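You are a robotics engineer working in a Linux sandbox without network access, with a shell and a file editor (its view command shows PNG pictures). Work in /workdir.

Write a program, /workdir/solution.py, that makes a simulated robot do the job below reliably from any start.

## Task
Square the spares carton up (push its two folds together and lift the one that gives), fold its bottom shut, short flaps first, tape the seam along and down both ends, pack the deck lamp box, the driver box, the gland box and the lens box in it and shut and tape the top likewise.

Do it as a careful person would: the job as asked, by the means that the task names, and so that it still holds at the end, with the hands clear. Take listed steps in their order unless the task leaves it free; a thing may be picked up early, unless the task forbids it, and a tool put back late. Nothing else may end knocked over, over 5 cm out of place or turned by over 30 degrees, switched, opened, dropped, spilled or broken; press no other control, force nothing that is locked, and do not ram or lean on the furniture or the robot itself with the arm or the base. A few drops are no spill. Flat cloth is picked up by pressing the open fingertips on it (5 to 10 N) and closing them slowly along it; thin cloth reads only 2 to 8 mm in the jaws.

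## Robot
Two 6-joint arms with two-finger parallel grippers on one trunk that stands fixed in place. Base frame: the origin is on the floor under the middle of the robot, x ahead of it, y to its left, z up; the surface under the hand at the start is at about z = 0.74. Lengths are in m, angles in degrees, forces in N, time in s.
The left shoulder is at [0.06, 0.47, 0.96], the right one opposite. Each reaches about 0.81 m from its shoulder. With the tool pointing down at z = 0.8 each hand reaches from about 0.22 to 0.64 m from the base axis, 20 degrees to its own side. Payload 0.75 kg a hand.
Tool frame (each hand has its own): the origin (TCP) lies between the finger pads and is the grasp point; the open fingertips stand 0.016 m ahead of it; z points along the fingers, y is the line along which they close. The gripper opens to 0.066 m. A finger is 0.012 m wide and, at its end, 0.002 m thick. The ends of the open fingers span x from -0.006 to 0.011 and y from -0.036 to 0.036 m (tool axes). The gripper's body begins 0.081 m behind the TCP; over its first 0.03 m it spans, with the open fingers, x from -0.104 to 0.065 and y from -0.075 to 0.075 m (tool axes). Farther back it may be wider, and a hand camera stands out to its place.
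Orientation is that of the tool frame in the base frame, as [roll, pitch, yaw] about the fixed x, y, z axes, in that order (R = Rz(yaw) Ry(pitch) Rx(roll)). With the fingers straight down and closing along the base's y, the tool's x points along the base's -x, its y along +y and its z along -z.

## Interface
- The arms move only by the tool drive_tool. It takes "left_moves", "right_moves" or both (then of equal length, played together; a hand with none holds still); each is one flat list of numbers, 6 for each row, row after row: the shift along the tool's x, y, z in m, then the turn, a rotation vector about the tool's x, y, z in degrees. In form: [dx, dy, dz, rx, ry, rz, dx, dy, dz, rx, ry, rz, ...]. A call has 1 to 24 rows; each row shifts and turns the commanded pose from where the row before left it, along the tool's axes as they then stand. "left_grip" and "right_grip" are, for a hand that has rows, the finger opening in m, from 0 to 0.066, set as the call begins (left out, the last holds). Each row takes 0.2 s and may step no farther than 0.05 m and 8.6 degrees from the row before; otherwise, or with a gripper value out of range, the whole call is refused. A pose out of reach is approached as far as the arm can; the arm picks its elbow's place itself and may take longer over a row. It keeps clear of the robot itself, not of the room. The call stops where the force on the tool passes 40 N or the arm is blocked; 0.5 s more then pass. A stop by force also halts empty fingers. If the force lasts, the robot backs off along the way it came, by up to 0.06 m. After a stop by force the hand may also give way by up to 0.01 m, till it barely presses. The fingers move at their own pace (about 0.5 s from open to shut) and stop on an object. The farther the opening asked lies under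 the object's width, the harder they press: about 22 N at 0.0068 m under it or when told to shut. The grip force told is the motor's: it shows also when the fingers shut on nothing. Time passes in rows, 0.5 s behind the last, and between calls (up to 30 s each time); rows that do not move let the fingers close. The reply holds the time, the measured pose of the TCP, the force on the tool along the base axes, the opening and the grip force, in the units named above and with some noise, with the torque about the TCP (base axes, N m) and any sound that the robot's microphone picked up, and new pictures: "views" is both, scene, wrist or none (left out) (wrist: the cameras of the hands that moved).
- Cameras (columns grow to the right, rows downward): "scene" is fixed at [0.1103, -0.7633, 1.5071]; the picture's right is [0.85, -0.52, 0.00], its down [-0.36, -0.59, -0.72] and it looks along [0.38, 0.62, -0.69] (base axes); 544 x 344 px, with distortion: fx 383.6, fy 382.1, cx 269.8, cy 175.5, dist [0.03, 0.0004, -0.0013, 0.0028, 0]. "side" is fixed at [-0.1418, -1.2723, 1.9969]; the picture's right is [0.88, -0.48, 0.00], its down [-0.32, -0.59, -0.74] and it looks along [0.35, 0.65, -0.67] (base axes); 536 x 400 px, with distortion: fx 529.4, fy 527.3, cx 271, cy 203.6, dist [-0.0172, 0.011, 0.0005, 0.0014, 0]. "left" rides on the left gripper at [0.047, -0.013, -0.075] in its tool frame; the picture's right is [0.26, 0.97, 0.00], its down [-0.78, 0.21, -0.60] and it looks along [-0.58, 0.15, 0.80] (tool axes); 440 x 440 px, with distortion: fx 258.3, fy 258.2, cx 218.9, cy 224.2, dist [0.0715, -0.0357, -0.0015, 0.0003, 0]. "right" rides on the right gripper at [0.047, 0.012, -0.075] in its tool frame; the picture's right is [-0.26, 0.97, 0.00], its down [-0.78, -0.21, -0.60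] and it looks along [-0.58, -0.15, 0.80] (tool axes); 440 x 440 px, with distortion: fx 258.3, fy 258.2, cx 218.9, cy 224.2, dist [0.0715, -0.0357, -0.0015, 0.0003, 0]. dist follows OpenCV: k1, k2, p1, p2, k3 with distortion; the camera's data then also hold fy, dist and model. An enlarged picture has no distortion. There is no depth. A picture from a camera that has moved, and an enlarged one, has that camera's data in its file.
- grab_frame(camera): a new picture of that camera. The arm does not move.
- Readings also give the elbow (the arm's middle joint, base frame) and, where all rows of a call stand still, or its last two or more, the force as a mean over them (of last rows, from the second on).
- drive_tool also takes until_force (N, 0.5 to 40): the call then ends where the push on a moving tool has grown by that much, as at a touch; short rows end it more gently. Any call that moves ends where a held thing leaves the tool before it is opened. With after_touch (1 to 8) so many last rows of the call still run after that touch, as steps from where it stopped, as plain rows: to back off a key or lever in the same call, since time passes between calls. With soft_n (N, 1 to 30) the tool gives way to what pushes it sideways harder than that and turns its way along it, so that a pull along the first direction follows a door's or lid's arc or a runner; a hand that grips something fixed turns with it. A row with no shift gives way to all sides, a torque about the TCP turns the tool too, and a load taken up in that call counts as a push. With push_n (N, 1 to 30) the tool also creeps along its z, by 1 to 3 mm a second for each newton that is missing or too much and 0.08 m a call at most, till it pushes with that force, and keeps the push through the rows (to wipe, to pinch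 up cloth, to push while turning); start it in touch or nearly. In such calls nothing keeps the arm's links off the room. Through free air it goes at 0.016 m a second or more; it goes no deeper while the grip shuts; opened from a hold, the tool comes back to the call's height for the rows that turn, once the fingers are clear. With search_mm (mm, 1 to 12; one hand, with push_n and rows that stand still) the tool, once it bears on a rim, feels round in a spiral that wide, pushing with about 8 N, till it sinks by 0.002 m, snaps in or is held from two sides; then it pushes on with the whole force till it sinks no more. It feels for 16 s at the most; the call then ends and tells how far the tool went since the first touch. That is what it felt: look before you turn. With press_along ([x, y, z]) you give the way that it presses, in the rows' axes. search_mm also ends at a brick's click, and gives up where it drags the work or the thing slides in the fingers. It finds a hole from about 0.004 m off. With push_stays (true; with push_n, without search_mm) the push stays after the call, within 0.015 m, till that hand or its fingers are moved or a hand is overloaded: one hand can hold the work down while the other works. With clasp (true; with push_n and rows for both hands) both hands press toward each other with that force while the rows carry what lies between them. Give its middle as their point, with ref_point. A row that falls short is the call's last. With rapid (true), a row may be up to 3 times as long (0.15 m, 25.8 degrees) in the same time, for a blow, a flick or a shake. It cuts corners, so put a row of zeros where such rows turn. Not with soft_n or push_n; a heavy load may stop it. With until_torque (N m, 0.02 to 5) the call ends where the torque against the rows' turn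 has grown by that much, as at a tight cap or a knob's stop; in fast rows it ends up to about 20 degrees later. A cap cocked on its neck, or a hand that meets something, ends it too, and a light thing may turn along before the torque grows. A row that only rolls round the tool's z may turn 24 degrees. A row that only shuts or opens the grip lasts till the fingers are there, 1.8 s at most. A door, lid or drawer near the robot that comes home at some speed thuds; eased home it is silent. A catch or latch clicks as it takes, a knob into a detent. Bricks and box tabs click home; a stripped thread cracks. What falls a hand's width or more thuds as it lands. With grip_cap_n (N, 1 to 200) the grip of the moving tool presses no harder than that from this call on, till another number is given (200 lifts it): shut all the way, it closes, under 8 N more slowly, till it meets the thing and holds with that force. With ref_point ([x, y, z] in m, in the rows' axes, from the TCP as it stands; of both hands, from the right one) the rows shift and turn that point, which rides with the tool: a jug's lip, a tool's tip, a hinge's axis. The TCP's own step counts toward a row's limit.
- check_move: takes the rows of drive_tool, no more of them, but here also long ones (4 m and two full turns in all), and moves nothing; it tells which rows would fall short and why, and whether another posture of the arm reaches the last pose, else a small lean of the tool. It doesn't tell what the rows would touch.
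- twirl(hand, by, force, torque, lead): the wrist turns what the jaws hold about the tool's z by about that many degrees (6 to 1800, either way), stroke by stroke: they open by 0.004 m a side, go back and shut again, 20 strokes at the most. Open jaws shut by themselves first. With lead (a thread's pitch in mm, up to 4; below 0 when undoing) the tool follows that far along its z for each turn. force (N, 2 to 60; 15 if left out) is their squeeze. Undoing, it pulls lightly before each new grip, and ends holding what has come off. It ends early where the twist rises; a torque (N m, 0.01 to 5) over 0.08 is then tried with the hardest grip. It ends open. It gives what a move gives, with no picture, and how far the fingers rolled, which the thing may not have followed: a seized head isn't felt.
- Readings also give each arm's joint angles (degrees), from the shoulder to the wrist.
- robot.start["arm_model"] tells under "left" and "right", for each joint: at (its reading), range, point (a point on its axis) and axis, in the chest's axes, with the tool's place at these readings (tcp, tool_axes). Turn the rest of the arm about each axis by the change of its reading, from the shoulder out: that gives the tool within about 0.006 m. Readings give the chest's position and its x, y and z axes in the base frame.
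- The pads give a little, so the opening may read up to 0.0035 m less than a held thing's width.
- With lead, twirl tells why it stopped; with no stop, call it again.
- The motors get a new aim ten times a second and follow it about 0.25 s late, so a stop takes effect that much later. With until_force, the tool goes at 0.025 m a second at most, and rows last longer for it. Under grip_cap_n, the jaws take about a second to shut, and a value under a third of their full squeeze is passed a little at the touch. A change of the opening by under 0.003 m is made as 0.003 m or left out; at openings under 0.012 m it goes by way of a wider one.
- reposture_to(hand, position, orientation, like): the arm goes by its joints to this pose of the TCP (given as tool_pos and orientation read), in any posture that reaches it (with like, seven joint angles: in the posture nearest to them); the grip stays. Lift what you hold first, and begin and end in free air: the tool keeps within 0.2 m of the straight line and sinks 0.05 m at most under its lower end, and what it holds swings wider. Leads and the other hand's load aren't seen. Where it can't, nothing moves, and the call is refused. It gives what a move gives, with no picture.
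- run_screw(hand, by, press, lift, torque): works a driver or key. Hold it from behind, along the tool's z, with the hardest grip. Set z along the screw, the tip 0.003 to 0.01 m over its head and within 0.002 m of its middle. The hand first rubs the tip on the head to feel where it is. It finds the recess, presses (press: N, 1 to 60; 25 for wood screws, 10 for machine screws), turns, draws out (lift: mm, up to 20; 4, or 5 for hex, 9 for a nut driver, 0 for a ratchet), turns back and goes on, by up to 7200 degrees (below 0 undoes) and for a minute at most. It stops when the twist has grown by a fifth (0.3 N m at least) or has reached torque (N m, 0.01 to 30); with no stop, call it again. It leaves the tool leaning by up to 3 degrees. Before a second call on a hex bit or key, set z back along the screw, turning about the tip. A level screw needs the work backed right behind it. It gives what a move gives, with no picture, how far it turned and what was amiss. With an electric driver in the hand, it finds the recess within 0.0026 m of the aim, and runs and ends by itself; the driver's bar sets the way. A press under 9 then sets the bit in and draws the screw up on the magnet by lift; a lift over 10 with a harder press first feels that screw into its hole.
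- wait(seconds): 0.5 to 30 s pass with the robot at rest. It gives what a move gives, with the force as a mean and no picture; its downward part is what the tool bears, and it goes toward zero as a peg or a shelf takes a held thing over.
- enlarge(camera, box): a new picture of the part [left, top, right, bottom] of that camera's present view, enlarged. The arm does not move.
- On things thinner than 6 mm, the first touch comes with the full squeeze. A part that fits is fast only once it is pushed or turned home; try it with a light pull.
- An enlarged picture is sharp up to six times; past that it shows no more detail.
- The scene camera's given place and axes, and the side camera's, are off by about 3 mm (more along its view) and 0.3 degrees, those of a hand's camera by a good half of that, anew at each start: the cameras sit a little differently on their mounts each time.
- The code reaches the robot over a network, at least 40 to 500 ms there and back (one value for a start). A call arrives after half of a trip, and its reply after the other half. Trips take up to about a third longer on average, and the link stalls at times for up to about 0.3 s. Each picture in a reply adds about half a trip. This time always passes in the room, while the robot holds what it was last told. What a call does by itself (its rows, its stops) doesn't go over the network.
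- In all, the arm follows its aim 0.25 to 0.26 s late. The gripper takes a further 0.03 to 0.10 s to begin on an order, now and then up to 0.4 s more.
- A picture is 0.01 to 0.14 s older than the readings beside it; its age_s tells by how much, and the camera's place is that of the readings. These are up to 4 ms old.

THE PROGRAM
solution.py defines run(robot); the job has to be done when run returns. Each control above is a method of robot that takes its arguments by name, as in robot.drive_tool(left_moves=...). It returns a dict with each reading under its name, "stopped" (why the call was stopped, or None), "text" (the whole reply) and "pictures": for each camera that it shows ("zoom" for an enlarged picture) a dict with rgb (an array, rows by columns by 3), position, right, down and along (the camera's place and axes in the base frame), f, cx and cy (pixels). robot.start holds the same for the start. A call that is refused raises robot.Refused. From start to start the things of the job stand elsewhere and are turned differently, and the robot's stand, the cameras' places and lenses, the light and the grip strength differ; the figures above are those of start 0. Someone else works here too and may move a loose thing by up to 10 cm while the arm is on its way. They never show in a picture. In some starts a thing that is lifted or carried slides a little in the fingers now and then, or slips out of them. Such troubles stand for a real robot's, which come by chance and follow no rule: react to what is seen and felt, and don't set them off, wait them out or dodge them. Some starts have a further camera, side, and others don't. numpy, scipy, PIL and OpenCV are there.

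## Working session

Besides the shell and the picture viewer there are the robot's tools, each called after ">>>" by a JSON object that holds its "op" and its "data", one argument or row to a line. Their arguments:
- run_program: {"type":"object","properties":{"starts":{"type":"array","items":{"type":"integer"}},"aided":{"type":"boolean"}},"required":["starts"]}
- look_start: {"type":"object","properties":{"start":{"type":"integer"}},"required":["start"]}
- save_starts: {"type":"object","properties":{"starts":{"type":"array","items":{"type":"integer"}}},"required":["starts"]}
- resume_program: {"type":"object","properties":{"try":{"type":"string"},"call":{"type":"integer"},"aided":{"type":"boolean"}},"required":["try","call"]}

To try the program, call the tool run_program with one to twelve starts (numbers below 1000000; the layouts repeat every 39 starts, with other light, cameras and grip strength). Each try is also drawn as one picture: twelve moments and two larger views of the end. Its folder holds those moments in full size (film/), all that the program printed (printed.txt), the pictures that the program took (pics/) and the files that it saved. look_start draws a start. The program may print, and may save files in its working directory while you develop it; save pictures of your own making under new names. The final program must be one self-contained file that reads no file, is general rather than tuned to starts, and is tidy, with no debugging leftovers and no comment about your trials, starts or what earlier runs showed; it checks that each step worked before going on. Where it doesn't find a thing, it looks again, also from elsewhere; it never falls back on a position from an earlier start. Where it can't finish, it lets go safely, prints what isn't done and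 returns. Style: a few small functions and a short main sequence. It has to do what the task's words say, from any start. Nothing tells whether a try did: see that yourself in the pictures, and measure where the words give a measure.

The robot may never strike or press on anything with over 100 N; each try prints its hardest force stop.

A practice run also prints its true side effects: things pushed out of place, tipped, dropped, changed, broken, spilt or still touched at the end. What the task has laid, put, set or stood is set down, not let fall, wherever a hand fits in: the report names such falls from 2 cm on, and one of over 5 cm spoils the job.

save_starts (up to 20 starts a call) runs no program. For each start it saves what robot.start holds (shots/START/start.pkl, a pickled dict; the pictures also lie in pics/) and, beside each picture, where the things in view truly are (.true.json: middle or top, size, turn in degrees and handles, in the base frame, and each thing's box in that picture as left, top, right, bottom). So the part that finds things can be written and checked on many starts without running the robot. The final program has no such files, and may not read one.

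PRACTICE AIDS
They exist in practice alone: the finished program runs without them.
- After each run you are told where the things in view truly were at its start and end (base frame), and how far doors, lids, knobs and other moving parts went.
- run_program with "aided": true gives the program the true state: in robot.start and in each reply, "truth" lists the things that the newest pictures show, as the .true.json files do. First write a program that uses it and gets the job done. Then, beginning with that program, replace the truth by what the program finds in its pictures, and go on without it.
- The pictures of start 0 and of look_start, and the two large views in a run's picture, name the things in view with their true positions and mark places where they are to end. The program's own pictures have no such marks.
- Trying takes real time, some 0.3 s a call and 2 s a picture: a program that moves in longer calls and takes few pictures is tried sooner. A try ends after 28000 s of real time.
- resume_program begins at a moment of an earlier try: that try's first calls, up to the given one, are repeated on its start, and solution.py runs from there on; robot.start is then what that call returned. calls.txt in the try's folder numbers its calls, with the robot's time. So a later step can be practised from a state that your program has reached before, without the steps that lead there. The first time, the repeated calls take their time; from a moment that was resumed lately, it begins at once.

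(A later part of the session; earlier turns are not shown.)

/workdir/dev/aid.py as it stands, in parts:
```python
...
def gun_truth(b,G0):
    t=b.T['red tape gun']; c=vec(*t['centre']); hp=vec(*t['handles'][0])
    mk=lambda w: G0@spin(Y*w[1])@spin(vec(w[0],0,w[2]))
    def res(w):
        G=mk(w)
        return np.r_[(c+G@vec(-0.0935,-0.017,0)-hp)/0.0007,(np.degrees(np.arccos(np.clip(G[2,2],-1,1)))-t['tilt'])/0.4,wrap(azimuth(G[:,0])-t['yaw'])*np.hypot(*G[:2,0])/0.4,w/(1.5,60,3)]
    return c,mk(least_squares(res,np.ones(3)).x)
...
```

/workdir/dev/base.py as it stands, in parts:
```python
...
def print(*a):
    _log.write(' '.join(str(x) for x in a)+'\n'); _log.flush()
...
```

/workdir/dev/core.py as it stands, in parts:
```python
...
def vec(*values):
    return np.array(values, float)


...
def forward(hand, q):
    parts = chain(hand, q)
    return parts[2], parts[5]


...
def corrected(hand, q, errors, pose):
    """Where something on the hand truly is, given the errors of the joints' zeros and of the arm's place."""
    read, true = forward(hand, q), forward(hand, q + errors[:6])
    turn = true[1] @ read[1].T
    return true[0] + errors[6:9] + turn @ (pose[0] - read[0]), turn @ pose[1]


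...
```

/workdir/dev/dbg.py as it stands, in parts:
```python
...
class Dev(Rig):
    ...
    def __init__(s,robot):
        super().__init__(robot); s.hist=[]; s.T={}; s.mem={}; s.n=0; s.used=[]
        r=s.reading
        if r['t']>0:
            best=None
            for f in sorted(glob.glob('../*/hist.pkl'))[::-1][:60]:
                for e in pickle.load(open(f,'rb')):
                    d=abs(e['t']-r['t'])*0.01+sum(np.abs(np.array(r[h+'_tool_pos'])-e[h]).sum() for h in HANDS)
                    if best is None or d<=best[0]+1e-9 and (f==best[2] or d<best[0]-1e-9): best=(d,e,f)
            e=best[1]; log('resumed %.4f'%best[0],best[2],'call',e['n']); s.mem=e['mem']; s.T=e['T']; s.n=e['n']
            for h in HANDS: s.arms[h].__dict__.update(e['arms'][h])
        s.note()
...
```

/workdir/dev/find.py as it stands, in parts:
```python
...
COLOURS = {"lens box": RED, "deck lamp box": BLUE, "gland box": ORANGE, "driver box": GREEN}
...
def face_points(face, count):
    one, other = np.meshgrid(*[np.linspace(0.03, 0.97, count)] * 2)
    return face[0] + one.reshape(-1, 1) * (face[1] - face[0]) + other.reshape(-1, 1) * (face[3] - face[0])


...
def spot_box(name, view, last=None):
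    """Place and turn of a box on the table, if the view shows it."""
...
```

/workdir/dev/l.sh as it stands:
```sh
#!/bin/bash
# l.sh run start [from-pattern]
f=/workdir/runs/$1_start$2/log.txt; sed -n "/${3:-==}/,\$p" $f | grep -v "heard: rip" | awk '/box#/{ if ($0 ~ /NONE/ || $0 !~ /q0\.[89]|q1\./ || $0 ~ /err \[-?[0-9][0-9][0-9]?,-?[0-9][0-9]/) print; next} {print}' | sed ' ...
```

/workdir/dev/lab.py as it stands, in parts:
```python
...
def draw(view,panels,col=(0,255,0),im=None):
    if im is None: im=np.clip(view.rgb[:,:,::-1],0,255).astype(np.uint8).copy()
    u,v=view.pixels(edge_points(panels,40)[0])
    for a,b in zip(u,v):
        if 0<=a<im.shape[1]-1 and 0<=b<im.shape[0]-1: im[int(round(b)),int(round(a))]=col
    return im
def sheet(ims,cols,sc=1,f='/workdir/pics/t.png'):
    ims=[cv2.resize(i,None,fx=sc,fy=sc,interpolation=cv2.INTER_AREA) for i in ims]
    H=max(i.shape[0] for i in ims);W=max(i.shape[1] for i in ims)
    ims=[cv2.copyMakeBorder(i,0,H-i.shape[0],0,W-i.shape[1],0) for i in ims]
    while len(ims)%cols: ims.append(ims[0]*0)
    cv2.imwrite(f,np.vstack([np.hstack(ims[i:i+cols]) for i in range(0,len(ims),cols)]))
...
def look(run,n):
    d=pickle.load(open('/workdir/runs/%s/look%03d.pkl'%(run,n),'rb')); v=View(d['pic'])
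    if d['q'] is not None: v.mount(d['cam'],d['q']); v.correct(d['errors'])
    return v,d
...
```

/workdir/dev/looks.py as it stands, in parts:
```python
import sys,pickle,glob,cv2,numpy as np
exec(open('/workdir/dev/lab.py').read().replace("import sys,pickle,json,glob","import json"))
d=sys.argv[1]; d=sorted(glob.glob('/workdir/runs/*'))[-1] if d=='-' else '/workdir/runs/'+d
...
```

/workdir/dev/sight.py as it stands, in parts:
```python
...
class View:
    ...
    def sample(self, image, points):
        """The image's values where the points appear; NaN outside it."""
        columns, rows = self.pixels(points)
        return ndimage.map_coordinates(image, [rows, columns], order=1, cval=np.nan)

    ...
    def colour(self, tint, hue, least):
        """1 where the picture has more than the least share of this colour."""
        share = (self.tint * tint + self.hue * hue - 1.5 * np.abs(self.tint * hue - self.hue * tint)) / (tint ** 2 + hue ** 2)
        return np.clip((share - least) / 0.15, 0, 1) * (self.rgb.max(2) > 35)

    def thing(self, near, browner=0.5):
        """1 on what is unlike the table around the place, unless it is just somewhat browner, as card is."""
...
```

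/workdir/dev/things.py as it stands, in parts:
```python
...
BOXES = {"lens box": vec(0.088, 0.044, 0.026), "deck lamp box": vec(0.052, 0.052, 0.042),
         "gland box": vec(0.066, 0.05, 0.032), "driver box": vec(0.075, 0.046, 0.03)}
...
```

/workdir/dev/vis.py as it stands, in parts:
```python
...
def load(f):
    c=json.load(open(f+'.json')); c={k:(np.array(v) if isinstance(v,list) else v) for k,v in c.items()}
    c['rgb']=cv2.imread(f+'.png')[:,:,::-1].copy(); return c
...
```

```bash
cd /workdir; for s in 0 14 45; do echo "#### $s"; dev/l.sh 078 $s "== tape" | cut -c1-200; done
```

```text
#### 0
== tape after call 216 t 342.3
 >#216 t342 take_gun
  gun#218  [459,-641] 19 q0.90 err [-1,-2] -1
  gun#220 hover [464,-642] 19 q0.73 err [4,-3] -1
 >#225 t361 lay_tape
   ! #229 heard: thud
#229 jump R[522,-384,1077] e[0,0,0] F[0,0,0] w0 stopped (right hand): the held thing left the tool;  | bbf 52 fbf 51 lbf 87 rbf 88 rw 89 c[0.282,-0.139,0.866] y-62 t90
  CLEAR a move was cut short (stopped (right hand): the held thing left the tool; )
  carton#236 1 [361,-107] 117.3 [88 88 90 90] q0.83 err [11,-4] -0.8 | bbf 52 fbf 51 lbf 87 rbf 88 rw 89
  taped#239 False [0.48 0.   0.  ]
 >#239 t381 take_gun
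  gun#241  NONE q0.14 [0.391, -0.381, 0.767]
  gun#243  NONE q0.15 [0.391, -0.381, 0.767]
  gun#245  NONE q0.27 [0.391, -0.381, 0.767]
  gun#247  NONE q0.48 [0.391, -0.381, 0.767]
  CLEAR the tape gun wasn't found
   ! leeway right -15.761008359267322
   ! #250 right hand out of reach, approached as far as the arm can: row 6 (row 6: joint 5 at its end (1 is at the shoulder); short by 0.022 m and 0.0 degrees)
 >#250 t408 take_gun
  gun#252  NONE q0.13 [0.391, -0.381, 0.767]
  gun#254  NONE q0.21 [0.391, -0.381, 0.767]
  gun#256  [398,-391] 56 q0.50 err [7,-10] -20
  gun#258 hover NONE q0.15 [0.391, -0.381, 0.767]
  CLEAR a thing is no longer where it was seen
 >#261 t433 take_gun
  gun#263  NONE q0.14 [0.391, -0.381, 0.767]
  gun#265  NONE q0.16 [0.391, -0.381, 0.767]
  gun#267  NONE q0.27 [0.391, -0.381, 0.767]
  gun#269  NONE q0.45 [0.391, -0.381, 0.767]
  CLEAR the tape gun wasn't found
 >#271 t458 take_gun
  gun#273  NONE q0.13 [0.391, -0.381, 0.767]
  gun#275  NONE q0.18 [0.391, -0.381, 0.767]
  gun#277  NONE q0.26 [0.391, -0.381, 0.767]
  gun#279  NONE q0.46 [0.391, -0.381, 0.767]
  CLEAR the tape gun wasn't found
   ! leeway right -15.42231824891644
   ! #282 right hand out of reach, approached as far as the arm can: row 6 (row 6: joint 5 at its end (1 is at the shoulder); short by 0.019 m and 0.0 degrees)
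s tape <run_path>.Failed: the seam couldn't be taped 
#### 14
== tape after call 184 t 326.9
 >#184 t327 take_gun
  gun#186  [515,-570] 31 q0.89 err [-5,1] -0
  gun#188 hover [516,-571] 31 q0.76 err [-4,0] -0
 >#193 t348 lay_tape
   ! #197 heard: thud
#197 jump R[512,-388,1113] e[0,0,0] F[0,-2,-3] w0 stopped (right hand): the held thing left the tool;  | bbf 52 fbf 51 lbf 87 rbf 88 rw 90 c[0.279,-0.131,0.866] y-64 t90
  CLEAR a move was cut short (stopped (right hand): the held thing left the tool; )
  carton#204 1 [347,-95] 115.7 [88 88 90 90] q0.84 err [-1,3] -0.3 | bbf 52 fbf 51 lbf 87 rbf 88 rw 90
  taped#207 False [0.43 0.   0.  ]
 >#207 t370 take_gun
  gun#209  NONE q0.07 [0.453, -0.331, 0.827]
  gun#211  [488,-303] -188 q0.50 err [35,28] 43
  gun#213 hover NONE q0.12 [0.487, -0.316, 0.826]
  CLEAR a thing is no longer where it was seen
 >#216 t389 take_gun
  gun#218  NONE q0.04 [0.479, -0.319, 0.827]
  gun#220  NONE q0.33 [0.479, -0.319, 0.827]
  gun#222  NONE q0.21 [0.479, -0.319, 0.827]
  gun#224  [410,-327] -173 q0.65 err [-69,-8] -20
  gun#226 hover NONE q0.14 [0.479, -0.319, 0.827]
  CLEAR a thing is no longer where it was seen
 >#229 t420 take_gun
  gun#231  NONE q0.06 [0.479, -0.319, 0.827]
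  gun#233  NONE q0.33 [0.479, -0.319, 0.827]
  gun#235  NONE q0.20 [0.479, -0.319, 0.827]
  gun#237  [411,-327] -173 q0.64 err [-68,-8] -20
  gun#239 hover NONE q0.15 [0.479, -0.319, 0.827]
  CLEAR a thing is no longer where it was seen
 >#242 t451 take_gun
  gun#244  NONE q0.00 [0.479, -0.319, 0.827]
  gun#246  NONE q0.32 [0.479, -0.319, 0.827]
  gun#248  NONE q0.21 [0.479, -0.319, 0.827]
  gun#250  [410,-327] -173 q0.65 err [-69,-8] -20
  gun#252 hover NONE q0.20 [0.479, -0.319, 0.827]
  CLEAR a thing is no longer where it was seen
s tape <run_path>.Failed: the seam couldn't be taped 
#### 45
== tape after call 178 t 337.1
 >#178 t337 take_gun
  gun#180  [405,-584] 10 q0.89 err [1,2] 0
  gun#182 hover [410,-582] 10 q0.74 err [6,4] 0
#187 R[373,-604,1069] e[0,0,0] F[1,-1,2] w0 stopped in row 6 (right hand): the held thing left the tool;  | bbf 53 fbf 52 lbf 88 lw 89 rbf 88 c[0.254,-0.152,0.866] y-65 t90
  CLEAR a move was cut short (stopped in row 6 (right hand): the held thing left the tool; )
 >#189 t363 take_gun
  gun#192  [344,-651] -10 q0.75 err [5,1] 0
  gun#194 hover [346,-651] -10 q0.55 err [7,1] 0
 >#199 t387 lay_tape
   ! #204 heard: thud
#204 jump R[471,-400,1107] e[0,0,0] F[0,0,-3] w5 stopped (right hand): the held thing left the tool;  | bbf 53 fbf 52 lbf 88 rbf 88 rw 89 c[0.254,-0.152,0.866] y-65 t90
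  CLEAR a move was cut short (stopped (right hand): the held thing left the tool; )
  carton#211 1 [327,-116] 115.3 [88 88 90 90] q0.86 err [2,4] 0.1 | bbf 53 fbf 52 lbf 88 rbf 88 rw 89
  taped#214 False [0.43 0.   0.  ]
 >#214 t412 take_gun
  gun#216  [717,-800] 41 q0.51 err [297,-241] -50
   ! leeway right -360
  CLEAR a place is out of the right arm's reach
   ! leeway right -14.273534670484509
   ! #219 right hand out of reach, approached as far as the arm can: row 7 (row 7: joint 5 at its end (1 is at the shoulder); short by 0.013 m and 0.0 degrees)
 >#219 t426 take_gun
  gun#221  [716,-804] 49 q0.57 err [296,-245] -42
   ! leeway right -360
  CLEAR a place is out of the right arm's reach
   ! leeway right -14.215436950323323
   ! #224 right hand out of reach, approached as far as the arm can: row 7 (row 7: joint 5 at its end (1 is at the shoulder); short by 0.015 m and 0.0 degrees)
 >#224 t435 take_gun
  gun#226  [717,-803] 48 q0.57 err [297,-244] -43
   ! leeway right -360
  CLEAR a place is out of the right arm's reach
   ! leeway right -14.474166739178486
   ! #229 right hand out of reach, approached as far as the arm can: row 7 (row 7: joint 5 at its end (1 is at the shoulder); short by 0.015 m and 0.0 degrees)
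s tape <run_path>.Failed: the seam couldn't be taped 
```

```bash
cd /workdir; cat > /tmp/g.py <<'E'
import sys,pickle,numpy as np
exec(open('/workdir/dev/lab.py').read())
src=open('/workdir/dev/aid.py').read(); exec(src[:src.index('Q=[0]')])
H=pickle.load(open('/workdir/runs/'+sys.argv[1]+'/hist.pkl','rb'))
a,b=int(sys.argv[2]),int(sys.argv[3]); I=lambda v,s=1:str(np.round(np.array(v)*s).astype(int).tolist()).replace(' ','')
class B: pass
last=None
for e in H:
    if a<=e['n']<=b and e['n']!=last:
        last=e['n']; bb=B(); bb.T=T=e['T']; A=e['arms']['right']; t=T['red tape gun']
        p,R=corrected('right',e['q']['right'],A['errors'],(np.array(e['right']),forward('right',e['q']['right'])[1]))
        print(e['n'],'%.1f'%e['t'],'tcp',I(p,1e3),'q',I(e['q']['right']),'gun',I(t['centre'],1e3),'y%d t%d'%(t['yaw'],t['tilt']),'in tool: centre',I(R.T@(vec(*t['centre'])-p),1e3),'handle',I(R.T@(vec(*t['handles'][0])-p),1e3),'g',I(-R[2],100))
E
python3 /tmp/g.py 078_start0 222 230; python3 /tmp/g.py 076_start0 222 229; echo; python3 /tmp/g.py 078_start14 190 198; echo;  python3 /tmp/g.py 078_start45 184 205; grep -h "left the tool" runs/07[0-8]*/log.txt | cut -c1-130
```

```text
222 354.0 tcp [432,-673,761] q [-27,35,99,-4,50,136] gun [460,-639,769] y20 t0 in tool: centre [36,-23,-11] handle [-57,-4,-3] g [8,0,100]
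223 356.4 tcp [432,-672,761] q [-27,35,99,-4,50,136] gun [463,-639,769] y19 t0 in tool: centre [39,-21,-12] handle [-54,-5,-4] g [8,0,100]
224 359.1 tcp [431,-674,913] q [-27,19,92,-3,73,134] gun [463,-640,893] y19 t42 in tool: centre [43,-22,16] handle [-31,-4,-40] g [9,0,100]
225 360.9 tcp [432,-673,1060] q [-27,16,69,-3,100,132] gun [464,-639,1039] y20 t44 in tool: centre [43,-22,18] handle [-30,-4,-41] g [9,0,100]
226 363.5 tcp [571,-591,1188] q [-13,-5,97,2,17,63] gun [587,-558,1153] y40 t92 in tool: centre [46,-13,18] handle [-25,4,-42] g [41,-86,31]
227 366.1 tcp [391,-470,1374] q [0,-25,124,1,-66,-1] gun [435,-483,1370] y1 t177 in tool: centre [39,-13,21] handle [-38,3,-33] g [54,-1,-84]
228 368.1 tcp [389,-469,1373] q [0,-25,125,1,-66,-1] gun [422,-482,1352] y2 t153 in tool: centre [39,-13,0] handle [-55,3,-9] g [54,0,-84]
229 370.3 tcp [522,-384,1077] q [0,-1,132,-33,-50,64] gun [396,-379,770] y78 t176 in tool: centre [264,-147,-136] handle [222,-195,-207] g [76,-65,-8]
230 371.4 tcp [522,-384,1077] q [0,-1,132,-33,-50,64] gun [391,-381,767] y76 t176 in tool: centre [266,-148,-142] handle [226,-195,-215] g [76,-64,-8]
222 354.0 tcp [432,-674,912] q [-27,20,92,-2,73,133] gun [465,-640,894] y20 t40 in tool: centre [44,-21,15] handle [-33,-4,-39] g [8,0,100]
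223 355.8 tcp [431,-674,1059] q [-27,15,69,-3,100,132] gun [462,-641,1036] y19 t47 in tool: centre [42,-21,19] handle [-27,-4,-44] g [9,0,100]
224 358.4 tcp [571,-591,1188] q [-13,-5,97,2,17,63] gun [591,-560,1152] y32 t95 in tool: centre [44,-13,23] handle [-19,5,-46] g [41,-86,31]
225 360.9 tcp [390,-471,1373] q [0,-25,124,1,-67,-1] gun [437,-483,1375] y1 t168 in tool: centre [39,-12,26] handle [-30,4,-38] g [53,0,-85]
226 363.0 tcp [390,-470,1373] q [0,-25,124,1,-67,-1] gun [422,-483,1352] y1 t153 in tool: centre [38,-13,-1] handle [-54,3,-9] g [53,0,-85]
227 364.7 tcp [520,-381,1072] q [1,-1,132,-32,-50,63] gun [510,-363,1031] y104 t98 in tool: centre [44,-10,-4] handle [-49,7,-11] g [77,-64,-7]
228 366.7 tcp [520,-381,1070] q [1,-1,132,-32,-50,63] gun [510,-363,1029] y104 t97 in tool: centre [44,-11,-4] handle [-49,6,-11] g [76,-64,-6]

190 339.6 tcp [491,-607,762] q [-15,39,92,-7,50,137] gun [520,-571,769] y31 t0 in tool: centre [43,-16,-11] handle [-50,2,-3] g [8,0,100]
191 343.1 tcp [490,-607,762] q [-15,39,92,-7,50,137] gun [521,-571,769] y31 t0 in tool: centre [44,-16,-11] handle [-49,2,-3] g [8,0,100]
192 345.9 tcp [490,-607,910] q [-15,25,84,-6,73,135] gun [525,-569,885] y32 t43 in tool: centre [51,-14,20] handle [-23,3,-36] g [9,0,100]
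193 348.0 tcp [470,-601,1060] q [-15,17,67,-6,98,134] gun [505,-564,1031] y32 t48 in tool: centre [51,-13,25] handle [-17,5,-39] g [9,0,100]
194 350.9 tcp [585,-543,1187] q [-7,-3,96,-3,14,66] gun [613,-514,1143] y39 t94 in tool: centre [44,-16,36] handle [-21,1,-30] g [42,-85,31]
195 353.5 tcp [391,-469,1372] q [1,-24,124,-2,-70,1] gun [432,-486,1339] y1 t139 in tool: centre [52,-18,-6] handle [-41,-2,7] g [54,-1,-84]
196 355.7 tcp [391,-469,1371] q [1,-24,125,-2,-70,1] gun [431,-486,1337] y1 t138 in tool: centre [52,-18,-8] handle [-41,-2,8] g [54,0,-84]
197 357.7 tcp [512,-388,1113] q [3,-5,133,-28,-54,60] gun [456,-328,828] y132 t88 in tool: centre [263,-113,-80] handle [174,-100,-48] g [77,-61,-18]
198 359.0 tcp [512,-388,1116] q [3,-5,133,-27,-54,60] gun [453,-331,827] y129 t90 in tool: centre [264,-114,-87] handle [174,-103,-57] g [77,-61,-19]

184 351.1 tcp [373,-607,762] q [-21,25,120,-8,39,151] gun [404,-586,769] y10 t0 in tool: centre [34,-15,-10] handle [-60,1,-2] g [8,0,100]
185 354.7 tcp [372,-607,761] q [-21,25,120,-9,39,151] gun [406,-585,769] y9 t0 in tool: centre [36,-15,-11] handle [-57,0,-3] g [8,-1,100]
186 357.8 tcp [374,-605,911] q [-21,6,112,-6,66,149] gun [408,-585,880] y11 t52 in tool: centre [40,-14,28] handle [-23,4,-40] g [9,1,100]
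187 360.6 tcp [373,-604,1069] q [-21,-2,90,-6,95,148] gun [339,-652,769] y-10 t0 in tool: centre [-21,41,302] handle [-114,25,309] g [7,0,100]
188 362.0 tcp [373,-603,1069] q [-21,-2,90,-6,95,148] gun [339,-652,769] y-10 t0 in tool: centre [-21,41,302] handle [-114,25,309] g [7,0,100]
189 363.4 tcp [376,-604,1064] q [-20,-1,90,-7,94,148] gun [339,-652,769] y-10 t0 in tool: centre [-21,39,298] handle [-114,23,305] g [8,0,100]
190 366.6 tcp [251,-568,1049] q [-28,-14,110,-2,105,-21] gun [339,-652,769] y-10 t0 in tool: centre [-180,-113,219] handle [-90,-129,246] g [-32,-16,94]
191 368.4 tcp [250,-567,1049] q [-28,-14,110,-2,105,-21] gun [339,-652,769] y-10 t0 in tool: centre [-181,-113,218] handle [-92,-130,246] g [-32,-16,93]
193 372.5 tcp [309,-664,873] q [-36,6,121,-7,57,154] gun [339,-652,769] y-10 t0 in tool: centre [37,-17,101] handle [-56,0,109] g [9,0,100]
195 376.9 tcp [302,-663,764] q [-36,21,127,-8,37,156] gun [339,-652,769] y-10 t0 in tool: centre [34,-18,-8] handle [-59,0,1] g [9,0,100]
196 378.1 tcp [303,-661,761] q [-36,22,127,-8,36,157] gun [339,-652,769] y-10 t0 in tool: centre [34,-15,-11] handle [-60,2,-3] g [8,0,100]
197 382.1 tcp [303,-661,761] q [-36,22,127,-8,36,157] gun [343,-652,769] y-10 t0 in tool: centre [37,-16,-11] handle [-56,1,-3] g [8,-1,100]
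198 385.1 tcp [304,-662,910] q [-36,1,119,-6,65,154] gun [344,-654,878] y-9 t52 in tool: centre [41,-15,28] handle [-23,3,-39] g [9,0,100]
199 387.2 tcp [303,-664,1058] q [-36,-6,98,-6,93,153] gun [343,-658,1025] y-9 t53 in tool: centre [41,-12,30] handle [-22,5,-39] g [9,0,100]
200 390.3 tcp [501,-616,1170] q [-17,-16,112,-5,13,76] gun [528,-592,1132] y27 t87 in tool: centre [37,-21,29] handle [-26,-3,-39] g [25,-91,33]
201 392.4 tcp [493,-540,1287] q [-8,-20,118,-4,-27,38] gun [527,-550,1247] y21 t134 in tool: centre [36,-33,20] handle [-37,-13,-36] g [75,-58,-33]
202 394.1 tcp [391,-471,1373] q [1,-25,125,-4,-68,0] gun [418,-496,1338] y1 t136 in tool: centre [41,-26,-15] handle [-51,-9,4] g [53,-1,-84]
203 396.4 tcp [390,-470,1372] q [1,-25,125,-4,-68,0] gun [417,-495,1337] y1 t136 in tool: centre [41,-25,-15] handle [-51,-9,3] g [53,0,-85]
204 398.5 tcp [471,-400,1107] q [2,-13,142,-27,-52,57] gun [418,-553,792] y90 t92 in tool: centre [150,-283,-152] handle [100,-356,-185] g [77,-62,-17]
205 399.9 tcp [472,-400,1109] q [2,-13,142,-27,-52,57] gun [420,-559,789] y91 t90 in tool: centre [150,-289,-156] handle [104,-366,-189] g [77,-61,-17]
#75 L[363,78,851] e[0,0,0] F[0,0,-2] w0 stopped in row 4 (left hand): the held thing left the tool; the commanded pose is now the 
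  CLEAR a move was cut short (stopped in row 4 (left hand): the held thing left the tool; the commanded pose is now the measured o
#105 L[425,57,854] e[0,0,0] F[-1,0,-2] w0 stopped in row 3 (left hand): the held thing left the tool; the commanded pose is now th
  CLEAR a move was cut short (stopped in row 3 (left hand): the held thing left the tool; the commanded pose is now the measured o
#220 L[347,-71,973] e[0,0,0] F[2,-4,0] w3 stopped in row 6 (left hand): the held thing left the tool; the commanded pose is now th
  CLEAR a move was cut short (stopped in row 6 (left hand): the held thing left the tool; the commanded pose is now the measured o
#88 L[510,48,851] e[0,0,0] F[-6,5,-1] w0 stopped in row 3 (left hand): the held thing left the tool; the commanded pose is now the
  CLEAR a move was cut short (stopped in row 3 (left hand): the held thing left the tool; the commanded pose is now the measured o
#250 R[493,-611,902] e[0,0,0] F[1,0,-1] w23 stopped in row 11 (right hand): the held thing left the tool; the commanded pose is no
  CLEAR a move was cut short (stopped in row 11 (right hand): the held thing left the tool; the commanded pose is now the measured
File "solution.py", line 1227, in take_gun File "solution.py", line 1612, in move File "solution.py", line 305, in move File "solu
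#229 jump R[522,-384,1077] e[0,0,0] F[0,0,0] w0 stopped (right hand): the held thing left the tool; the commanded pose is now the 
  CLEAR a move was cut short (stopped (right hand): the held thing left the tool; the commanded pose is now the measured one)
#209 R[461,-554,894] e[0,0,0] F[-2,1,-1] w0 stopped in row 10 (right hand): the held thing left the tool; the commanded pose is no
  CLEAR a move was cut short (stopped in row 10 (right hand): the held thing left the tool; the commanded pose is now the measured
#330 L[585,287,922] e[0,0,0] F[1,0,0] w0 stopped in row 6 (left hand): the held thing left the tool; the commanded pose is now the
  CLEAR a move was cut short (stopped in row 6 (left hand): the held thing left the tool; the commanded pose is now the measured o
#197 jump R[512,-388,1113] e[0,0,0] F[0,-2,-3] w0 stopped (right hand): the held thing left the tool; the commanded pose is now th
  CLEAR a move was cut short (stopped (right hand): the held thing left the tool; the commanded pose is now the measured one)
#41 L[291,249,847] e[0,0,0] F[0,-1,0] w0 stopped in row 3 (left hand): the held thing left the tool; the commanded pose is now the
  CLEAR a move was cut short (stopped in row 3 (left hand): the held thing left the tool; the commanded pose is now the measured o
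#502 L[442,282,939] e[0,0,0] F[-1,0,0] w0 stopped in row 7 (left hand): the held thing left the tool; the commanded pose is now th
  CLEAR a move was cut short (stopped in row 7 (left hand): the held thing left the tool; the commanded pose is now the measured o
#187 R[373,-604,1069] e[0,0,0] F[1,-1,2] w0 stopped in row 6 (right hand): the held thing left the tool; the commanded pose is now
  CLEAR a move was cut short (stopped in row 6 (right hand): the held thing left the tool; the commanded pose is now the measured 
#204 jump R[471,-400,1107] e[0,0,0] F[0,0,-3] w5 stopped (right hand): the held thing left the tool; the commanded pose is now the
  CLEAR a move was cut short (stopped (right hand): the held thing left the tool; the commanded pose is now the measured one)
```

```bash
cd /workdir; echo "#### 42"; grep -v "heard: rip" runs/078_start42/log.txt | sed 's/(the readings are.*one//; s/the commanded pose is now the measured one//; s/a thing is no longer where it was seen/gone/' | cut -c1-130 | awk '/== pack_boxes/{p=1} p' | grep -v "CLEAR gone" | head -60; echo "#### 41"; grep -v "CLEAR" runs/078_start41/log.txt | sed -n '18,40p' | cut -c1-130;  echo "#### 44"; grep -v "CLEAR" runs/078_start44/log.txt | sed -n '4,26p' | cut -c1-130
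```

```text
#### 42
== pack_boxes after call 301 t 590.6
  box#304 lens  [442,288] 89 q0.99 err [2,5] -1 t0
 >#304 t596 pack lens box
  box#306 lens hover NONE [0.44, 0.283, 0.753]
  box#312 lens  [442,288] 89 q0.98 err [2,5] -1 t0
 >#312 t611 pack lens box
  box#314 lens hover NONE [0.44, 0.283, 0.753]
  box#319 lens  [442,288] 89 q0.98 err [2,5] -1 t0
 >#319 t622 pack lens box
  box#321 lens hover NONE [0.44, 0.283, 0.753]
  box#326 lens  [442,288] 89 q0.99 err [2,5] -1 t0
 >#326 t634 pack lens box
  box#328 lens hover NONE [0.44, 0.283, 0.753]
  box#333 lens  [442,288] 89 q0.98 err [2,5] -1 t0
 >#333 t645 pack lens box
  box#335 lens hover NONE [0.44, 0.283, 0.753]
  box#340 deck  [366,288] 91 q0.75 err [5,5] 1 t0
 >#340 t657 pack deck lamp box
  box#342 deck hover [359,284] 89 q0.98 err [-2,1] -1 t0
  box#353 glan  [522,288] 91 q0.98 err [2,3] 1 t0
 >#353 t684 pack gland box
  box#355 glan hover [523,288] 90 q0.99 err [3,3] -0 t0
  box#366 driv  [290,256] 118 q0.98 err [4,4] 0 t0
 >#366 t709 pack driver box
  box#368 driv hover [287,257] 117 q0.99 err [1,5] -1 t0
  box#370 driv hover NONE [0.286, 0.252, 0.755]
  box#375 driv  [290,256] 118 q0.98 err [4,4] -0 t0
 >#375 t729 pack driver box
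  box#377 driv hover NONE [0.286, 0.252, 0.755]
  box#382 driv  [290,256] 118 q0.98 err [4,4] -0 t0
 >#382 t741 pack driver box
  box#384 driv hover NONE [0.286, 0.252, 0.755]
  box#389 driv  [289,256] 118 q0.98 err [3,4] -0 t0
 >#389 t752 pack driver box
  box#391 driv hover [287,257] 118 q0.98 err [1,5] -0 t0
  box#393 driv hover NONE [0.286, 0.252, 0.755]
  box#398 driv  [290,256] 118 q0.98 err [4,4] -0 t0
 >#398 t772 pack driver box
  box#400 driv hover [287,257] 118 q0.98 err [1,5] -0 t0
  box#402 driv hover NONE [0.286, 0.252, 0.755]
  inside#411 2 [0.    0.041 0.086 0.   ]
  carton#414 3 [334,31] 99.5 [6 6 0 4] q0.92 err [2,0] 0.3 | bbf 90 fbf 90 lbf 90 rbf 90 rw 90
  box#416 lens  [442,288] 89 q0.99 err [2,5] -1 t0
 >#416 t804 pack lens box
  box#418 lens hover NONE [0.44, 0.283, 0.753]
  box#423 lens  [442,288] 89 q0.98 err [2,5] -1 t0
 >#423 t816 pack lens box
  box#425 lens hover NONE [0.44, 0.283, 0.753]
  box#430 lens  [441,288] 89 q0.98 err [1,5] -1 t0
 >#430 t827 pack lens box
  box#432 lens hover NONE [0.44, 0.283, 0.753]
  box#437 lens  [442,288] 89 q0.98 err [2,5] -1 t0
 >#437 t838 pack lens box
  box#439 lens hover NONE [0.44, 0.283, 0.753]
  box#444 lens  [442,288] 89 q0.98 err [2,5] -1 t0
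 >#444 t850 pack lens box
  box#446 lens hover NONE [0.44, 0.283, 0.753]
  box#451 driv  [289,256] 118 q0.98 err [3,4] -0 t0
 >#451 t861 pack driver box
  box#453 driv hover [287,257] 117 q0.99 err [1,5] -1 t0
#### 41
  box#59 deck hover [449,20] 147 q0.99 err [-1,-3] 1 t0
 >#67 t104 park lens box
  box#69 lens hover [534,-22] 97 q0.99 err [-1,-2] 0 t0
  box#74 driv  [349,-31] 104 q0.98 err [-4,5] -1 t0
  box#74 glan  [283,290] 90 q0.99 err [-5,0] 0 t0
  box#74 deck  [362,285] 84 q0.86 err [-5,-1] -5 t0
  box#74 lens  [527,-13] 97 q0.98 err [-8,7] -0 t0
 >#74 t114 park lens box
  box#76 lens hover [534,-22] 97 q0.98 err [-1,-2] 0 t0
  box#81 driv  [349,-30] 104 q0.98 err [-4,6] -1 t0
  box#81 glan  [283,291] 91 q0.99 err [-5,1] 1 t0
  box#81 deck  [361,286] 85 q0.87 err [-6,0] -4 t0
  box#81 lens  [528,-12] 97 q0.98 err [-7,8] -0 t0
 >#81 t125 park lens box
  box#83 lens hover [534,-22] 97 q0.98 err [-1,-2] 0 t0
  box#88 driv  [349,-32] 104 q0.98 err [-4,4] -1 t0
  box#88 glan  [284,290] 91 q0.98 err [-4,0] 1 t0
  box#88 deck  [361,284] 86 q0.82 err [-6,-2] -3 t0
  box#88 lens  [528,-14] 97 q0.98 err [-7,6] -0 t0
 >#88 t137 park lens box
  box#90 lens hover [534,-22] 97 q0.99 err [-1,-2] 0 t0
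  box#95 driv  [348,-31] 104 q0.98 err [-5,5] -1 t0
  box#95 glan  [283,290] 91 q0.99 err [-5,0] 1 t0
#### 44
  edge 0.212
  box#35 deck  [478,-41] 86 q0.98 err [0,8] -2 t0
  box#35 lens  [565,38] 77 q0.97 err [0,2] 0 t0
  box#35 driv  [443,-145] 193 q0.96 err [1,6] -1 t0
  box#35 glan  [446,109] 223 q0.94 err [6,1] -1 t0
 >#35 t68 park gland box
  box#37 glan hover [450,111] 43 q0.93 err [10,3] -1 t0
 >#44 t89 park deck lamp box
  box#46 deck hover [484,-56] 88 q0.91 err [6,-7] 0 t0
  box#52 deck  [478,-40] 87 q0.98 err [0,9] -1 t0
  box#52 lens  [565,39] 77 q0.97 err [0,3] 0 t0
  box#52 driv  [444,-144] 194 q0.96 err [2,7] -0 t0
  box#52 glan  [287,292] 90 q0.98 err [8,0] 0 t0
 >#52 t104 park deck lamp box
  box#54 deck hover [485,-56] 88 q0.97 err [7,-7] -0 t0
   ! leeway left -360
  box#58 deck  [478,-40] 87 q0.98 err [0,9] -1 t0
  box#58 lens  [565,39] 77 q0.97 err [0,3] 0 t0
  box#58 driv  [443,-144] 193 q0.96 err [1,7] -1 t0
  box#58 glan  [287,292] 91 q0.98 err [8,0] 1 t0
 >#58 t116 park deck lamp box
  box#60 deck hover [485,-56] 88 q0.90 err [7,-7] -0 t0
   ! leeway left -360
```

```bash
cd /workdir; tail -22 runs/078_start42/log.txt | cut -c1-170; cat > /tmp/sb.py <<'E'
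import sys
exec(open('/workdir/dev/lab.py').read())
_bf=best_fit
ims=[]
for a in sys.argv[1:]:
    run,n,name=a.split(':'); name=[k for k in BOXES if k.startswith(name)][0]
    v,d=look(run,int(n)); t=d['T'][name]; last=vec(*t['centre'][:2],t['yaw']+(90 if name=='gland box' else 0)); R=[]
    def best_fit(*a,**k):
        r=_bf(*a,**k); R.append((r,a[1][0],a[2])); return r
    p=spot_box(name,v,last); print(a,p)
    for (pl,q),im,model in R:
        top=face_points(model(pl)[-1],16); things=v.thing(pl[:2])
        print('   ',pl,q,'known',np.isfinite(v.sample(things,1.1*top-0.1*top.mean(0))).mean(),'white',np.mean(v.sample(v.tint,top)<0.22),'tint',np.nanpercentile(v.sample(v.tint,top),[10,30,50]),{o[:4]:round(np.mean(v.sample(v.colour(*c),top)),2) for o,c in COLOURS.items()})
    im=draw(v,R[0][2](R[0][0][0])) if R else np.clip(v.rgb[:,:,::-1],0,255).astype(np.uint8)
    ims+=[im]+([(np.nan_to_num(R[0][1],nan=0.5)*255).astype(np.uint8)[...,None].repeat(3,2)] if R else [])
sheet(ims,4,0.85)
E
python3 /tmp/sb.py 078_start42:306:lens 078_start42:377:dri
```

```text
  box#492 lens hover NONE [0.44, 0.283, 0.753]
  CLEAR a thing is no longer where it was seen
  box#497 lens  [442,288] 89 q0.99 err [2,5] -1 t0
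 >#497 t943 pack lens box
  box#499 lens hover [443,289] 90 q0.98 err [3,6] 0 t0
#502 L[442,282,939] e[0,0,0] F[-1,0,0] w0 stopped in row 7 (left hand): the held thing left the tool; the commanded pose is now the measured one | bbf 90 fbf 90 lbf 90 rw
  CLEAR a move was cut short (stopped in row 7 (left hand): the held thing left the tool; the commanded pose is now the measured one)
  box#508 lens  [425,278] 83 q0.99 err [2,6] -1 t0
 >#508 t962 pack lens box
  box#510 lens hover NONE [0.423, 0.272, 0.753]
  CLEAR a thing is no longer where it was seen
  box#515 lens  [425,277] 83 q0.99 err [2,5] -1 t0
 >#515 t973 pack lens box
  box#517 lens hover NONE [0.423, 0.272, 0.753]
  CLEAR a thing is no longer where it was seen
  box#522 lens  [425,277] 83 q0.99 err [2,5] -1 t0
 >#522 t985 pack lens box
  box#524 lens hover NONE [0.423, 0.272, 0.753]
  CLEAR a thing is no longer where it was seen
  inside#533 3 [0.    0.052 0.086 0.05 ]
  carton#537 3 [333,34] 99.8 [6 6 0 3] q0.92 err [2,0] 0.3 | bbf 90 fbf 90 lbf 90 rbf 90 rw 90
File "solution.py", line 1786, in s File "solution.py", line 1605, in pack_boxes <run_path>.Failed: the lens box couldn't be packed 
078_start42:306:lens None
    [ 0.443  0.29  90.149] 0.9788324456966437 known 0.9140625 white 0.53125 tint [0.068 0.072 0.159] {'lens': np.float32(nan), 'deck': np.float32(nan), 'glan': np.float32(nan), 'driv': np.float32(nan)}
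078_start42:377:dri None
    [  0.287   0.257 117.486] 0.9856419797600295 known 0.9765625 white 0.99609375 tint [-0.537 -0.245  0.043] {'lens': np.float32(nan), 'deck': np.float32(nan), 'glan': np.float32(nan), 'driv': np.float32(nan)}
```

View /workdir/pics/t.png

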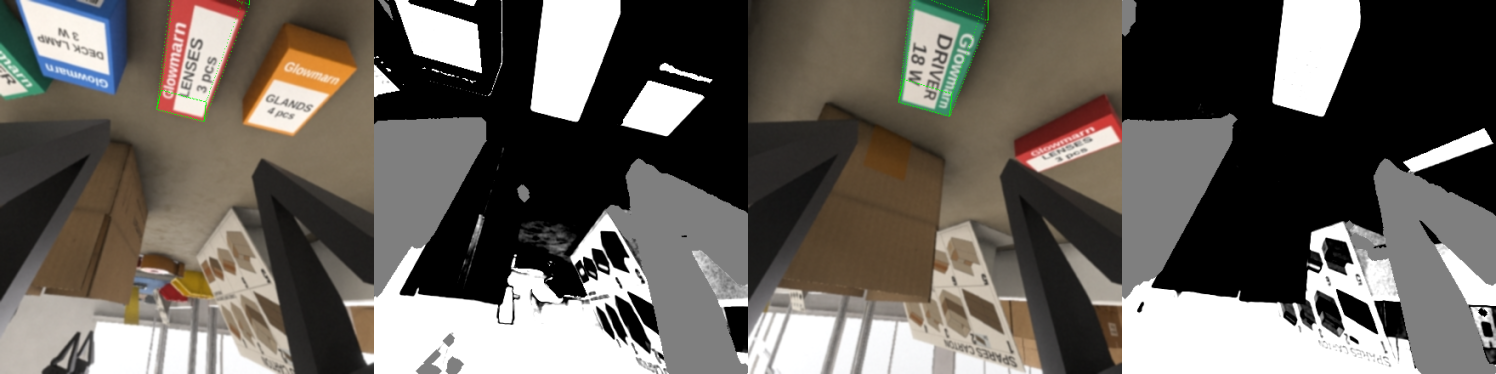

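```bash
cd /workdir; dev/l.sh 078 47 "== turn_over" | cut -c1-210; echo; grep -B3 -A6 "passed its limit" runs/078_start45/log.txt | cut -c1-210 | head -14; echo; grep -h "off#\|nudges\|taped\|held#\|blocked\|leeway\|ends" runs/078_start{13,40,42,48}/log.txt | sed 's/the commanded pose is now the measured one//; s/-127.-46.*-46r/..r/' | cut -c1-200
```

```text
== turn_over after call 119 t 189.4
 >#119 t189 tumble
  carton#132 1 [337,-55] 92.7 [ 5  4 -2  1] q0.83 err [1,-3] 1.2 | rw 86
== bring after call 132 t 221.6
 >#132 t222 slide
  carton#141 1 [313,-126] 111.5 [7 6 0 0] q0.90 err [1,2] 0.5 | rw 90
== fold_shut after call 141 t 236.7
 >#141 t237 fold_short_flaps
  carton#151 1 [314,-126] 111.3 [85 85 -3  0] q0.87 err [2,3] 0.6 | lbf 84 rbf 88 rw 90
 >#151 t260 fold_long_flaps
  carton#172 1 [406,-110] 143.0 [85 85 40 10] q0.69 err [0,2] 0.0 | bbf 41 fbf 9 lbf 88 rbf 88 rw 87
 >#172 t295 carry
   ! leeway right -360
  CLEAR a place is out of the right arm's reach
  carton#177 1 [407,-110] 143.4 [85 85 40  9] q0.86 err [1,2] 0.4 | bbf 41 fbf 9 lbf 88 rbf 88 rw 87
 >#177 t301 carry
   ! leeway right -360
  CLEAR a place is out of the right arm's reach
  carton#182 1 [407,-110] 143.4 [85 85 40  9] q0.86 err [1,2] 0.4 | bbf 41 fbf 9 lbf 88 rbf 88 rw 87
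 >#182 t307 carry
   ! leeway right -360
  CLEAR a place is out of the right arm's reach
  carton#187 1 [407,-110] 143.3 [85 85 40  9] q0.85 err [1,2] 0.4 | bbf 41 fbf 9 lbf 88 rbf 88 rw 87
 >#187 t312 carry
   ! leeway right -360
  CLEAR a place is out of the right arm's reach
  carton#192 1 [407,-110] 143.3 [85 85 40  9] q0.86 err [1,2] 0.4 | bbf 41 fbf 9 lbf 88 rbf 88 rw 87
 >#192 t318 carry
   ! leeway right -360
  CLEAR a place is out of the right arm's reach
  carton#197 1 [407,-110] 143.3 [85 85 40  9] q0.85 err [1,2] 0.4 | bbf 41 fbf 9 lbf 88 rbf 88 rw 87
s fold_shut bring <run_path>.Failed: the carton couldn't be slid into place 

  box#35 glan  [287,143] 27 q0.98 err [-1,2] -1 t0
 >#35 t62 park driver box
  box#37 driv hover [419,197] 40 q0.99 err [-3,1] 0 t0
#39 L[424,195,785] e[0,0,0] F[-1,1,8] stopped in row 1 (left hand): the force on the tool passed its limit at 46 N (the readings are from after the stop); the commanded pose is now the measured one | 
  CLEAR a move was cut short (stopped in row 1 (left hand): the force on the tool passed its limit at 46 N (the readings are from after the stop); the commanded pose is now the measured one)
  box#45 deck  [441,-1] 151 q0.90 err [-2,0] 7 t0
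  box#45 driv  [423,252] 44 q0.98 err [0,0] 1 t0
  box#45 lens  [575,-7] 97 q0.87 err [1,4] 1 t0
  box#45 glan  [287,142] 27 q0.97 err [-1,1] -1 t0
 >#45 t82 park gland box
  box#47 glan hover [286,142] 28 q0.99 err [-2,1] -0 t0

  held#230 [-42,-18,-6] el98 q0.64 true [-39,-16,4] el97 [1,-12,-2] w21.8
  off#236 7 seam -3/0.35 tape 4/0.83 true [-175,6,37] -1
  off#238 -1 seam -3/0.36 tape -4/0.81 true [-176,-1,35] 1
  off#249 3 seam -3/0.38 tape 3/0.81 true [-100,4,17] 0
  ends heard: snap
  nudges ..r, -96/7, -96/-4r, 100/-13 w24.7, 94/-13 w25.5, 88/-13 w26.5 | across 7 0 -2 -1 -0 2 1 4 6 2 0 -6 -7 -9 7
  taped#283 True [1. 1. 1.]
   ! leeway left -360
  held#455 [-44,-18,-6] el102 q0.56 true [-40,-16,2] el100 [1,-13,-1] w21.8
  off#461 7 seam -2/0.35 tape 5/0.78 true [-175,9,36] -2
  off#463 1 seam -2/0.35 tape -1/0.80 true [-174,2,35] 1
  off#475 19 seam -2/0.35 tape 16/0.72 true [-99,23,18] -6
  off#477 2 seam -2/0.35 tape -2/0.77 true [-98,1,18] 1
  ends heard: snap
  nudges ..r, -97/7r, -97/-1, 100/-13 w24.7, 94/-13r w25.5 | across 9 0 1 -1 2 3 5 20 4 2 3 4 3 2 5 2 0 15
  taped#510 True [1. 1. 1.]
  held#219 [-44,-18,-8] el99 q0.61 true [-42,-12,-2] el99 [-3,-6,-3] w21.8
  off#225 6 seam -2/0.29 tape 4/0.81 true [-172,6,39] -0
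  off#227 0 seam -2/0.30 tape -2/0.79 true [-173,-2,36] 1
  off#237 12 seam -2/0.33 tape 7/0.77 true [-99,12,24] -2
  off#239 -1 seam -2/0.33 tape -4/0.78 true [-99,0,22] 1
  ends heard: snap
  nudges ..r, -98/7, -98/-5r, 100/-13 w25.0, 94/-13 w25.6 | across 5 -1 0 4 11 12 1 3 1 -0 -2 9
  taped#272 True [1. 1. 1.]
  held#426 [-43,-18,-6] el99 q0.58 true [-41,-12,-1] el98 [-4,-8,-5] w21.8
  off#432 4 seam 0/0.30 tape 5/0.79 true [-172,4,39] -1
  off#442 16 seam 0/0.31 tape 15/0.76 true [-99,18,23] -5
  off#444 0 seam 0/0.32 tape 0/0.74 true [-99,1,21] -0
  ends heard: snap
  nudges ..r, -99/7, -99/-4r, -50/-7, 100/-13 w25.6 | across 4 5 8 7 8 9 17 18 1 2 -2 -3 -6 7
  taped#477 True [1. 1. 1.]
  held#205 [-44,-18,-4] el101 q0.62 true [-40,-16,-6] el100 [0,-2,-5] w22.0
  off#212 6 seam -2/0.28 tape 5/0.82 true [-168,7,41] -1
  off#214 2 seam -2/0.28 tape -1/0.80 true [-170,3,39] 1
  off#224 8 seam -2/0.29 tape 5/0.74 true [-100,9,24] -2
  off#226 -1 seam -2/0.29 tape -3/0.74 true [-99,0,21] 1
  ends heard: snap
  nudges ..r, -100/7, -100/-5r, 100/-13 w23.2, 94/-13 w23.2, 88/-13 w23.2, 82/-13 w23.2, 76/-13 w23.2, 70/-13 w23.2 | across 8 3 -1 2 4 2 4 5 8 9 -0 0 1 -1 -2 -3 -1 1 9
  taped#263 True [1. 1. 1.]
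  held#188 [-41,-18,-8] el98 q0.63 true [-39,-14,-8] el97 [-1,-3,-3] w22.0
  off#193 4 seam -3/0.39 tape 1/0.81 true [-171,3,38] -1
  off#203 10 seam -3/0.41 tape 6/0.79 true [-101,13,21] -3
  off#205 1 seam -3/0.42 tape -3/0.79 true [-102,3,20] 0
#215 R[239,158,928] e[0,0,0] F[0,-7,-3] w23 stopped in row 1 (right hand): the arm was blocked;  | bbf 90 fbf 90 lbf 90 rbf 90 rw 89 c[0.257,-0.149,0.866] y-66 t90
  CLEAR a move was cut short (stopped in row 1 (right hand): the arm was blocked; )
   ! leeway left -360
  nudges ..r, -100/7r, -100/-3 | across 3 4 5 7 13 3 2 1 3 1 -1
  taped#236 True [1. 1. 1.]
  held#388 [-44,-18,-7] el100 q0.65 true [-41,-15,-8] el99 [-1,-2,-5] w22.0
  off#393 3 seam -2/0.40 tape 1/0.79 true [-172,5,38] -1
  off#403 8 seam -2/0.41 tape 6/0.79 true [-99,10,23] -3
  off#405 0 seam -2/0.40 tape -3/0.75 true [-99,2,21] -0
  ends heard: snap
  nudges ..r, -99/7, -99/-4r, -50/-6, 100/-13 w23.8, 94/-13r w24.4, 88/-13 w25.2, 82/-13r w25.8 | across 5 3 7 8 5 9 10 2 1 0 -0 -2 -3 0 -1 -4 -6 -8 11
  taped#441 True [1. 1. 1.]
```

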